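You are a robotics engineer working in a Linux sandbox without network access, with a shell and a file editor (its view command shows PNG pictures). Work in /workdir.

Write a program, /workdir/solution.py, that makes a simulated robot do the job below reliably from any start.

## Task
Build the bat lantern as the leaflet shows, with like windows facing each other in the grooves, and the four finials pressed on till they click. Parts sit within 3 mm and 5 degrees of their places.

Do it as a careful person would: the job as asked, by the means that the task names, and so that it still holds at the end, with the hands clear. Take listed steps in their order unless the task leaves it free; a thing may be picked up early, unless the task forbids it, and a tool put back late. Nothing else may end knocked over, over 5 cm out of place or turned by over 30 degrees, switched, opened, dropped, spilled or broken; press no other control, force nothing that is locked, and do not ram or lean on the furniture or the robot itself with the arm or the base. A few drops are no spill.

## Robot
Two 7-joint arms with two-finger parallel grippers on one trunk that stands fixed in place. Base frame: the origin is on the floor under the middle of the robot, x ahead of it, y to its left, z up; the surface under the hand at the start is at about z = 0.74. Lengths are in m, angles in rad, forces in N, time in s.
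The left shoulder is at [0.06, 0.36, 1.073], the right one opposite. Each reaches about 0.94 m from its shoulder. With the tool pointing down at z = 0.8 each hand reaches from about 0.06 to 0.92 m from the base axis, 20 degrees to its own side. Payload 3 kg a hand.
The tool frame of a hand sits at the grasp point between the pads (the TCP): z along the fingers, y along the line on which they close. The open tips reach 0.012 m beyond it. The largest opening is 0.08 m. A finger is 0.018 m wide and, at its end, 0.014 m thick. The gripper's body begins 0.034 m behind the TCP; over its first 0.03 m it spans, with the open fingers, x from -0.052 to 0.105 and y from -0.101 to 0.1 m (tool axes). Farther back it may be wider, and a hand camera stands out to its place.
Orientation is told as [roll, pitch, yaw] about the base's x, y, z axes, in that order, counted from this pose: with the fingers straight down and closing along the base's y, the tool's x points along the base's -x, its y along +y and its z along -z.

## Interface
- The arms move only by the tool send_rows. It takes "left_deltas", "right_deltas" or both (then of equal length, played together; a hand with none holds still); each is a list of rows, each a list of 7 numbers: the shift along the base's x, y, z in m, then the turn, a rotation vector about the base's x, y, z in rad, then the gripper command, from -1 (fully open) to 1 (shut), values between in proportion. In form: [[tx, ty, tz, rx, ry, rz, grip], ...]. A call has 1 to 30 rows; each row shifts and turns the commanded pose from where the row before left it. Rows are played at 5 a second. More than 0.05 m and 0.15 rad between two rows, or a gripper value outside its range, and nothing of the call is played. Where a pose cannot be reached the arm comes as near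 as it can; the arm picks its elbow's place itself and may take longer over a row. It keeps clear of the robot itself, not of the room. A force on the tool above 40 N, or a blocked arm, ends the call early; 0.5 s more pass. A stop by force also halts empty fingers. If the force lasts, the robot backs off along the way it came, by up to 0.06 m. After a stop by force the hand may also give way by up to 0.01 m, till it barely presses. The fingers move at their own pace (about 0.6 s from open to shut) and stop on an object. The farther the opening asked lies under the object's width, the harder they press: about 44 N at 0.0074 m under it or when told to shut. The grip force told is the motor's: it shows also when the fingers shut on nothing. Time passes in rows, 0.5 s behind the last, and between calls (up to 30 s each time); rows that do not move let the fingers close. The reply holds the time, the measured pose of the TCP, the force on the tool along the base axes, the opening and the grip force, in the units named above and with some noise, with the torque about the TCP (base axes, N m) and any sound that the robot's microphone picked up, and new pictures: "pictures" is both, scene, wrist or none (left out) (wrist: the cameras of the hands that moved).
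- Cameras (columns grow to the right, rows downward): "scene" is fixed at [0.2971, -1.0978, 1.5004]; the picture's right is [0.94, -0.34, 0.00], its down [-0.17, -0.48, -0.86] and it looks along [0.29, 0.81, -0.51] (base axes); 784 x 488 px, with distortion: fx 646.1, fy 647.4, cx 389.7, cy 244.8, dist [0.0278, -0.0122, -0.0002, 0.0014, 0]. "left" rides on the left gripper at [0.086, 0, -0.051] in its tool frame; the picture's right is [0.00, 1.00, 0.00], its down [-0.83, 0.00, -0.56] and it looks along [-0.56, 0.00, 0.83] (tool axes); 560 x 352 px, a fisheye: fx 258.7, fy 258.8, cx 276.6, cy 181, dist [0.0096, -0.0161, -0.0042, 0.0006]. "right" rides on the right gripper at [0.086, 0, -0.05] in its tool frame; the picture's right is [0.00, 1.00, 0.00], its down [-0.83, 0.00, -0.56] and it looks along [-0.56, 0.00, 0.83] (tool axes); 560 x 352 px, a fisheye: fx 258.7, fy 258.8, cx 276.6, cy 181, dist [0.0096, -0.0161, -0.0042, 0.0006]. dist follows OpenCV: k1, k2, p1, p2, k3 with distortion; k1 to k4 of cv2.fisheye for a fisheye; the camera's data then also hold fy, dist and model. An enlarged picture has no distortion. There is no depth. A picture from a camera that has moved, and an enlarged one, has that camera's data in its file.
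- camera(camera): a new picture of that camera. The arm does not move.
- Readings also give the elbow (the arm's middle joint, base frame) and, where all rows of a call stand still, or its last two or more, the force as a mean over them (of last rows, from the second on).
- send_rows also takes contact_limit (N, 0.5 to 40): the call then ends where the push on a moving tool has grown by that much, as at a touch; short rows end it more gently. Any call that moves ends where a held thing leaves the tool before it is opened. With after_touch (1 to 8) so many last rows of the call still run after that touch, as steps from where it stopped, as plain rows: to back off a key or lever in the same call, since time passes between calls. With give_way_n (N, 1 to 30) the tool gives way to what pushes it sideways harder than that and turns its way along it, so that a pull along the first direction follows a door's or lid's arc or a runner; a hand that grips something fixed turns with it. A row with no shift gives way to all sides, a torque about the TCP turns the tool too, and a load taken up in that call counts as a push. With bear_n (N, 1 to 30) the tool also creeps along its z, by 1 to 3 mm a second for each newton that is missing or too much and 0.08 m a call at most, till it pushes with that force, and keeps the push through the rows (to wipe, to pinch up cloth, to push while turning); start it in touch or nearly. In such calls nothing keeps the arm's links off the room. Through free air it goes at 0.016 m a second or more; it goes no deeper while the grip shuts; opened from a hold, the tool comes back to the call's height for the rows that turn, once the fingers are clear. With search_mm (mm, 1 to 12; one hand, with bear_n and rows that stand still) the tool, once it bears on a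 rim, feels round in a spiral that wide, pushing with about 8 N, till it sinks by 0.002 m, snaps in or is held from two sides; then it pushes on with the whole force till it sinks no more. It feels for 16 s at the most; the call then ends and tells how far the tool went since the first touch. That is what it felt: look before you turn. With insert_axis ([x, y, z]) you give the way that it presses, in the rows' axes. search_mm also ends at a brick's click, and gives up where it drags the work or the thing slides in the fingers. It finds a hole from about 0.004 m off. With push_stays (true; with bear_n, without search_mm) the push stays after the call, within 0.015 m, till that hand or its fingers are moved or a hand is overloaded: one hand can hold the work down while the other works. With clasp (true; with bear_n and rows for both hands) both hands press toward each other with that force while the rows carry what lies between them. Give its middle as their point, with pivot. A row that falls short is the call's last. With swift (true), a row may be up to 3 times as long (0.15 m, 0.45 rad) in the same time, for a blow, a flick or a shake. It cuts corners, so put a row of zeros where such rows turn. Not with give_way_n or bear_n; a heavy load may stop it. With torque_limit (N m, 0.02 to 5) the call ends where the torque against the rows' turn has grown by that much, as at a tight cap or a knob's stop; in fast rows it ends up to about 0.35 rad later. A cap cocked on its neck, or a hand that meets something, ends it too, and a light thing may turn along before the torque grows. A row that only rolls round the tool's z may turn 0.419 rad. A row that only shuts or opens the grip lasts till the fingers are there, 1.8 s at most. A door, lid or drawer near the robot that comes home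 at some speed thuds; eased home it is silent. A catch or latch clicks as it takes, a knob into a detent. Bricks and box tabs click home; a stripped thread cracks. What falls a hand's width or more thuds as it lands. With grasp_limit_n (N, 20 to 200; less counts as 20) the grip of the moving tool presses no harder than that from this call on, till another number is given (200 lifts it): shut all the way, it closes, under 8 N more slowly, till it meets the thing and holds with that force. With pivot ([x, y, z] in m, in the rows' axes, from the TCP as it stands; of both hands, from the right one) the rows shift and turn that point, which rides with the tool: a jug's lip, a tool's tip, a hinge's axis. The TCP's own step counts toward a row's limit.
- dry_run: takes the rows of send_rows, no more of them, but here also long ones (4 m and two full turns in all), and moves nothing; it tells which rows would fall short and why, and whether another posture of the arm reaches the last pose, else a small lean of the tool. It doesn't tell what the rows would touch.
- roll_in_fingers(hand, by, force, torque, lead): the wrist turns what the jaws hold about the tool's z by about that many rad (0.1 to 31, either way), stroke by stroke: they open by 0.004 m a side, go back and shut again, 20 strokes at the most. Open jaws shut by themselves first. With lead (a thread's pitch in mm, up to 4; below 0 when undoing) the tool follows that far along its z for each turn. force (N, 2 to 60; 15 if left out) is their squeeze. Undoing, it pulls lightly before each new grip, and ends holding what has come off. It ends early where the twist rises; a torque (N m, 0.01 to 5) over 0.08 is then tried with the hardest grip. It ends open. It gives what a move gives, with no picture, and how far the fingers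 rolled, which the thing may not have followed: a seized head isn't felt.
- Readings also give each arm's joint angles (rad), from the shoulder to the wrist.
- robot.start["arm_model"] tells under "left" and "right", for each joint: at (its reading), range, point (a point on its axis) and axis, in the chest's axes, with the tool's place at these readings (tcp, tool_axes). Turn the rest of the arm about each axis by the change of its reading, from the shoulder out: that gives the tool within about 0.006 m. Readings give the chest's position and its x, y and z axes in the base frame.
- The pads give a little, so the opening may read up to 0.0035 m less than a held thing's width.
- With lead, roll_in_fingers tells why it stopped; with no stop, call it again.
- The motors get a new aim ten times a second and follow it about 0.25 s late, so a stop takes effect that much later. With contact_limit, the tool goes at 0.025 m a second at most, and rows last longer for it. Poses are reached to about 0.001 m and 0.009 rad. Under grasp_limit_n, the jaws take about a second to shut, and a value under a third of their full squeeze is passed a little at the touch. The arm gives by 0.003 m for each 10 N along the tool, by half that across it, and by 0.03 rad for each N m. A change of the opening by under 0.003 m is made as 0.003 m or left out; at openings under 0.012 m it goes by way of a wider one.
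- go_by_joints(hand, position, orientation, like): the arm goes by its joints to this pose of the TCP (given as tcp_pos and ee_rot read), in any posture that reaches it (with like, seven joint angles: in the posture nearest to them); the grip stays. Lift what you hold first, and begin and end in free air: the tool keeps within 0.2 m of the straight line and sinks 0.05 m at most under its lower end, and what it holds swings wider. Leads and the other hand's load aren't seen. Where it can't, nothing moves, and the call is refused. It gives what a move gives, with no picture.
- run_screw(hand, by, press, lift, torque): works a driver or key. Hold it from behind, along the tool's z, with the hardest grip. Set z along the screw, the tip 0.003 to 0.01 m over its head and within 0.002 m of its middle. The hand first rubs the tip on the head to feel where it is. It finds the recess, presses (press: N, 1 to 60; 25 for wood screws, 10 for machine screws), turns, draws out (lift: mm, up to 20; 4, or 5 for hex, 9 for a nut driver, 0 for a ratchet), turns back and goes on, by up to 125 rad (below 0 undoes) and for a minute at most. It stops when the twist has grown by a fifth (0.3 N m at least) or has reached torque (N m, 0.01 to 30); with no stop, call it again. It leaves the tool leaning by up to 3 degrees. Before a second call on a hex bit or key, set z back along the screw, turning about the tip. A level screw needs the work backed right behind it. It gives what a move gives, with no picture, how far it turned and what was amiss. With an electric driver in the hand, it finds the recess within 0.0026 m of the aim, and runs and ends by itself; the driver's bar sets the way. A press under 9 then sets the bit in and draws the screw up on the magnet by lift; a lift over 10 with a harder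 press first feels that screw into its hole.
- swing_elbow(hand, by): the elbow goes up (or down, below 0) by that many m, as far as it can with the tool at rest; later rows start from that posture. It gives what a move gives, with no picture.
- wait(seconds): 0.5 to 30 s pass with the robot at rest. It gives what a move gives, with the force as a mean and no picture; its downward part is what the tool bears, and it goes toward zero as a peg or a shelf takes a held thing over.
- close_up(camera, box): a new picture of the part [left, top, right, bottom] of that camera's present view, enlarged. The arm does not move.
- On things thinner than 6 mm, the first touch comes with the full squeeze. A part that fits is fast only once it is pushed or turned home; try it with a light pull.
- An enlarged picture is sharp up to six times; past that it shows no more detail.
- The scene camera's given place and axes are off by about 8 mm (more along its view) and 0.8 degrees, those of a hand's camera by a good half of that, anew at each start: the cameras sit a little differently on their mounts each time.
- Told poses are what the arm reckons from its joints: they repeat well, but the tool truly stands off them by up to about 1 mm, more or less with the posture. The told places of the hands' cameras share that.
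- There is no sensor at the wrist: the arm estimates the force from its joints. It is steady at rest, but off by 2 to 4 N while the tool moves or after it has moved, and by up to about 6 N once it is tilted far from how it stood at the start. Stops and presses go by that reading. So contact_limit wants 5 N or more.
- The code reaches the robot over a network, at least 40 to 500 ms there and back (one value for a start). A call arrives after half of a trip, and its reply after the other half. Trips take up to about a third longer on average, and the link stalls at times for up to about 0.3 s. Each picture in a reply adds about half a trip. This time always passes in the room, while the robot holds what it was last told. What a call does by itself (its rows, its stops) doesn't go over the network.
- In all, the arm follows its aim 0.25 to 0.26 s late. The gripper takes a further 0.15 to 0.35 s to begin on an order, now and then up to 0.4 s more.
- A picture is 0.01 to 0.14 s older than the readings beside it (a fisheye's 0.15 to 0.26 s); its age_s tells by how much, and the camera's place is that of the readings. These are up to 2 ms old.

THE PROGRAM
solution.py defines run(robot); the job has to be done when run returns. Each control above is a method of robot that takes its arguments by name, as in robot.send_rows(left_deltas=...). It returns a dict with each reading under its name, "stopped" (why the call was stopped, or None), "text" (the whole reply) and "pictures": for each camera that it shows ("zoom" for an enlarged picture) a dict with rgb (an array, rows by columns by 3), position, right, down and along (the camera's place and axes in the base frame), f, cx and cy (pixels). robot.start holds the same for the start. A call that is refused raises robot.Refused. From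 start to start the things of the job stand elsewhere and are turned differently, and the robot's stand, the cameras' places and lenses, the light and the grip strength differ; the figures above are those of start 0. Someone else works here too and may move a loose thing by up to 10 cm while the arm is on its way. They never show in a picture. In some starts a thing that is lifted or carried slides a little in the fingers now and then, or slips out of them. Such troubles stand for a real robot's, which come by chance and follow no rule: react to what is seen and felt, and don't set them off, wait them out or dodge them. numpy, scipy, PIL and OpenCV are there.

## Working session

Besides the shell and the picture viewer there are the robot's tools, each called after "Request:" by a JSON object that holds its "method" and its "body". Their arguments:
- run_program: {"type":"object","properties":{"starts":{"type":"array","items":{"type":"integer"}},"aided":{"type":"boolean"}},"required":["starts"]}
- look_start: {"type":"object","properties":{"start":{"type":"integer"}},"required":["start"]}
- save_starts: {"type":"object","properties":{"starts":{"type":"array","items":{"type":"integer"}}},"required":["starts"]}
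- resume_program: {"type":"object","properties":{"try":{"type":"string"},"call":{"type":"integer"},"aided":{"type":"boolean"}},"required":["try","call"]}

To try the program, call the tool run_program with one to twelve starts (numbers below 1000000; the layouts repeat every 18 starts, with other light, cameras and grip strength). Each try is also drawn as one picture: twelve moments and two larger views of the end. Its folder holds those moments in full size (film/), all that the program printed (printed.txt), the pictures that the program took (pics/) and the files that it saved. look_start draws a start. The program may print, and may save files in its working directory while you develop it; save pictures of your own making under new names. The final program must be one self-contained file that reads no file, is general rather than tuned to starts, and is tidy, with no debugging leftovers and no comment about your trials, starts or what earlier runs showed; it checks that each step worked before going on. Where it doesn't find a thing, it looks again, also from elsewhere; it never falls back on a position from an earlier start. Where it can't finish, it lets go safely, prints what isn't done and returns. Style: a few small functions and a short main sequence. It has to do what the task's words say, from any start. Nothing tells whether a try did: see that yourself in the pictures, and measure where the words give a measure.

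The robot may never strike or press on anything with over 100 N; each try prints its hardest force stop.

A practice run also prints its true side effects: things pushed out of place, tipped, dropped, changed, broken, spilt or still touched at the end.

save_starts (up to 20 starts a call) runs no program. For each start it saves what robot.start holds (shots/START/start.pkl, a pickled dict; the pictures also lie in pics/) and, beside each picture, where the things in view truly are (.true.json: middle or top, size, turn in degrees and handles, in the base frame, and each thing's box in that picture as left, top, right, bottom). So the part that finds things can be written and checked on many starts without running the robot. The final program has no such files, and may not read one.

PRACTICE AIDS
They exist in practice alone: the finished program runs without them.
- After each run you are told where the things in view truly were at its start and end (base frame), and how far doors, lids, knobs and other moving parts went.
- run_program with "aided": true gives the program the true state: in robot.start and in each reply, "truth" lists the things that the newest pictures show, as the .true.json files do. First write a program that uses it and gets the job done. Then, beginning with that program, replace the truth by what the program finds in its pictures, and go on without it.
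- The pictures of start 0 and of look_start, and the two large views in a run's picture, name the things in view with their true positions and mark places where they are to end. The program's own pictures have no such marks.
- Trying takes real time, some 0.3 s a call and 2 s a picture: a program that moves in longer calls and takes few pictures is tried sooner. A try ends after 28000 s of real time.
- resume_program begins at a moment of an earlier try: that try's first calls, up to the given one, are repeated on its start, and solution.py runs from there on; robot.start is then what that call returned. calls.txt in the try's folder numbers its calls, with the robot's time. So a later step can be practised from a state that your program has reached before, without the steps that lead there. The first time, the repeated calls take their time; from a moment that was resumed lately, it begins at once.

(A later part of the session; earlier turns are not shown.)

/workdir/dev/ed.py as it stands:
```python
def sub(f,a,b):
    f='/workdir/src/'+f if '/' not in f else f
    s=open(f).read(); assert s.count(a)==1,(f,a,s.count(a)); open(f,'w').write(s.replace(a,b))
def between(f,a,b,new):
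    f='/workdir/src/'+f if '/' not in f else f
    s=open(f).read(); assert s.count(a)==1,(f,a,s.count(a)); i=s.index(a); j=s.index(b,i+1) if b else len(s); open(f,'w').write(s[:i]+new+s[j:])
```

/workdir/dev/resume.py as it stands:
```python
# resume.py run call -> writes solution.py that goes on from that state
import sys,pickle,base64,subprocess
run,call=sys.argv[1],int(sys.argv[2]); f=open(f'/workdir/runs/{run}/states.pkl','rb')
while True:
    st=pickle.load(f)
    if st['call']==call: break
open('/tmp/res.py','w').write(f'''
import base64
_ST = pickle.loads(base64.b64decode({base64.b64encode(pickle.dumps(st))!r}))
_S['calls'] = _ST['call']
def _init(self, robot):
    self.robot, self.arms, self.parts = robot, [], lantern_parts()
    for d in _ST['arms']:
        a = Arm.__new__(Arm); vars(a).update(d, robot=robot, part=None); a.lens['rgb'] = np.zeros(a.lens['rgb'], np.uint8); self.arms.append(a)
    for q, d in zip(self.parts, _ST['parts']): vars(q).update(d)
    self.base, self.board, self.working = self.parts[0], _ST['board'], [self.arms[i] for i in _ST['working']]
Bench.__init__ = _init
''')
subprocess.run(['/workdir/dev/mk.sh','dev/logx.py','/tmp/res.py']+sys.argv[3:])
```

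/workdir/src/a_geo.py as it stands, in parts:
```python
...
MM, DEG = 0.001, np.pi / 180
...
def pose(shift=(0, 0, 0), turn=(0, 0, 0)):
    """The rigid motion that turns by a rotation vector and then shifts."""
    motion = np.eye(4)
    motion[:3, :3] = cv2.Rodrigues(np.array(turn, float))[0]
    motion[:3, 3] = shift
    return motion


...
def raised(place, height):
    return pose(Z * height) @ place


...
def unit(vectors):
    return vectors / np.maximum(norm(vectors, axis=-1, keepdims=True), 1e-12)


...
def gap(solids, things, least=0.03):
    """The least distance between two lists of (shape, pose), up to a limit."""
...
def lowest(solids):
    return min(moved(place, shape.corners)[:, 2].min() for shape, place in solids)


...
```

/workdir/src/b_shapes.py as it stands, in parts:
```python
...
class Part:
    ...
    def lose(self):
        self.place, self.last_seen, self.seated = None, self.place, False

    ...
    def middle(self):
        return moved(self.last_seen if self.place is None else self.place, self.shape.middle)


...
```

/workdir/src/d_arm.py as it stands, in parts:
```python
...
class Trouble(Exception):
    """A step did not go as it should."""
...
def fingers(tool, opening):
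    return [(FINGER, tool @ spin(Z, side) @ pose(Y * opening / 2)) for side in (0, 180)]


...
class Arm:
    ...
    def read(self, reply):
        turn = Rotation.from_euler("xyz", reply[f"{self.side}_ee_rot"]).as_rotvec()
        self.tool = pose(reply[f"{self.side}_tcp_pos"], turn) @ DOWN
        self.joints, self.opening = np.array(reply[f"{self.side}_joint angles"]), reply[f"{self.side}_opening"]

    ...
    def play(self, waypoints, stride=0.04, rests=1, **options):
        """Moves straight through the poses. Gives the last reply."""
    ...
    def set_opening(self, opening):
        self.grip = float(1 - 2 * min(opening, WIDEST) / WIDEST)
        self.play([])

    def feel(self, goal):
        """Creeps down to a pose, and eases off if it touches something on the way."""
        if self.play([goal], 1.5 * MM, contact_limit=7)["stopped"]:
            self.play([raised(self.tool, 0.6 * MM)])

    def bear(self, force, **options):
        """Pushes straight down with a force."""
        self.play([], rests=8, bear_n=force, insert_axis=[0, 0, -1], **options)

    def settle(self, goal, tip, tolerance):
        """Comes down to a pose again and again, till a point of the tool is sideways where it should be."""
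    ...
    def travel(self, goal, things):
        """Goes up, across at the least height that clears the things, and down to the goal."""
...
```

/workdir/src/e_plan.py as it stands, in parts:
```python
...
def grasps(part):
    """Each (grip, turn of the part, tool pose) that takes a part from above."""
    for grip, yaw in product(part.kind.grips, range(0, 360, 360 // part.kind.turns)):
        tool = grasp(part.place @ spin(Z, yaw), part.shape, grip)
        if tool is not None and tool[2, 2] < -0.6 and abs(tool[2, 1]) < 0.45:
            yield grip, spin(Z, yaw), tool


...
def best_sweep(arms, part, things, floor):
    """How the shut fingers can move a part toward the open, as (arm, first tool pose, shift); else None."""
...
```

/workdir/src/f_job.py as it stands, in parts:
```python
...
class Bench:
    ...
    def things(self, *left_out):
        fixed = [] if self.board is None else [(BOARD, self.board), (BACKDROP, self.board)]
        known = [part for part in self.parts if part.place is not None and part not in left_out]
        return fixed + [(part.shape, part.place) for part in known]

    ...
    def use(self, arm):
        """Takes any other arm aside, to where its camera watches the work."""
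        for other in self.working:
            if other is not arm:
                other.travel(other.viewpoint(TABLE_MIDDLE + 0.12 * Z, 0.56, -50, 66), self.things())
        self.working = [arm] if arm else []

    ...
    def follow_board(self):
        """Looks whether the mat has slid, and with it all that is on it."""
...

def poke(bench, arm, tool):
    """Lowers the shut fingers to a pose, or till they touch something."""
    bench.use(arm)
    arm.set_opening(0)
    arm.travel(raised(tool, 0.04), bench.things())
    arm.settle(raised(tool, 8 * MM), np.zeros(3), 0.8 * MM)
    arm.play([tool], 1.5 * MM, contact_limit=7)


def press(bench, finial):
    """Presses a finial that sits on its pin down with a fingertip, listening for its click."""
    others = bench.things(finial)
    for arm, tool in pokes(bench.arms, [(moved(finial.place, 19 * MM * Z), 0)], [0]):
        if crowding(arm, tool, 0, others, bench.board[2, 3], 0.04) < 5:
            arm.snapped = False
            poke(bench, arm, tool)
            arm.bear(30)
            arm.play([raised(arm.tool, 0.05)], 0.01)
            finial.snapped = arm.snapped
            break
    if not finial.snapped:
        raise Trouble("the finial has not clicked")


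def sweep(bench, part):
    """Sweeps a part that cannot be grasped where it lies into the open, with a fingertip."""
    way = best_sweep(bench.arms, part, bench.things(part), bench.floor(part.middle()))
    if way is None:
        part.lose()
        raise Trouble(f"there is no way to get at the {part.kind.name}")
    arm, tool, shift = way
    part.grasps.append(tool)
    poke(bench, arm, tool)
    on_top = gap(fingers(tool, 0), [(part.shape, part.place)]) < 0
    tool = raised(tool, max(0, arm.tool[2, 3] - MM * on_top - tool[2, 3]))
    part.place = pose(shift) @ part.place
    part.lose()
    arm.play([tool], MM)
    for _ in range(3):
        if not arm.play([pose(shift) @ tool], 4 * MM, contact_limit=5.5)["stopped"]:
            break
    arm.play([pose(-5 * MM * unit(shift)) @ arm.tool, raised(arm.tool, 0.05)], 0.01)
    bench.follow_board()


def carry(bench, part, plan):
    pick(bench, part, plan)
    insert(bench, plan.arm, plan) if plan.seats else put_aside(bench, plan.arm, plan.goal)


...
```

```bash
cd /workdir; cat > /tmp/e.py <<'EOF'
exec(open('/workdir/dev/ed.py').read())
F='f_job.py'
sub('d_arm.py','if self.play([goal], 1.5 * MM, contact_limit=7)["stopped"]:','if self.play([goal], MM, contact_limit=7)["stopped"]:')
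between(F,'def poke(','def press(','''def poke(bench, arm, tool, further):
    """Lowers the shut fingers to a pose and further, or till they touch something."""
    bench.use(arm)
    arm.set_opening(0)
    arm.travel(raised(tool, 0.04), bench.things())
    arm.settle(raised(tool, 8 * MM), np.zeros(3), 0.8 * MM)
    arm.feel(raised(tool, -further))


''')
sub(F,'''            poke(bench, arm, tool)
            arm.bear(30)''','''            poke(bench, arm, tool, 0)
            arm.bear(30)''')
between(F,'def sweep(','def carry(','''def sweep(bench, part):
    """Sweeps a part that cannot be grasped where it lies into the open, with a fingertip."""
    floor = bench.floor(part.middle())
    way = best_sweep(bench.arms, part, bench.things(part), floor)
    if way is None:
        part.lose()
        raise Trouble(f"there is no way to get at the {part.kind.name}")
    arm, tool, shift = way
    on_top = gap(fingers(tool, 0), [(part.shape, part.place)]) < 0
    part.grasps.append(tool)
    poke(bench, arm, tool, 4 * MM * (on_top or lowest(fingers(tool, 0)) < floor))
    part.place = pose(shift) @ part.place
    part.lose()
    tool = raised(tool, arm.tool[2, 3] - tool[2, 3] - 1.6 * MM * on_top)
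    for _ in range(4):
        if not arm.play([pose(shift) @ tool], 4 * MM, contact_limit=5.5)["stopped"]:
            break
    arm.play([pose(-5 * MM * unit(shift)) @ arm.tool, raised(arm.tool, 0.05)], 0.01)
    bench.follow_board()


''')
EOF
python3 /tmp/e.py; grep -n "def press" -A16 src/f_job.py; python3 dev/resume.py 020_start61 564
```

```text
428:def press(bench, finial):
429-    """Presses a finial that sits on its pin down with a fingertip, listening for its click."""
430-    others = bench.things(finial)
431-    for arm, tool in pokes(bench.arms, [(moved(finial.place, 19 * MM * Z), 0)], [0]):
432-        if crowding(arm, tool, 0, others, bench.board[2, 3], 0.04) < 5:
433-            arm.snapped = False
434-            poke(bench, arm, tool, 0)
435-            arm.bear(30)
436-            arm.play([raised(arm.tool, 0.05)], 0.01)
437-            finial.snapped = arm.snapped
438-            break
439-    if not finial.snapped:
440-        raise Trouble("the finial has not clicked")
441-
442-
443-def sweep(bench, part):
444-    """Sweeps a part that cannot be grasped where it lies into the open, with a fingertip."""
1588 solution.py
```

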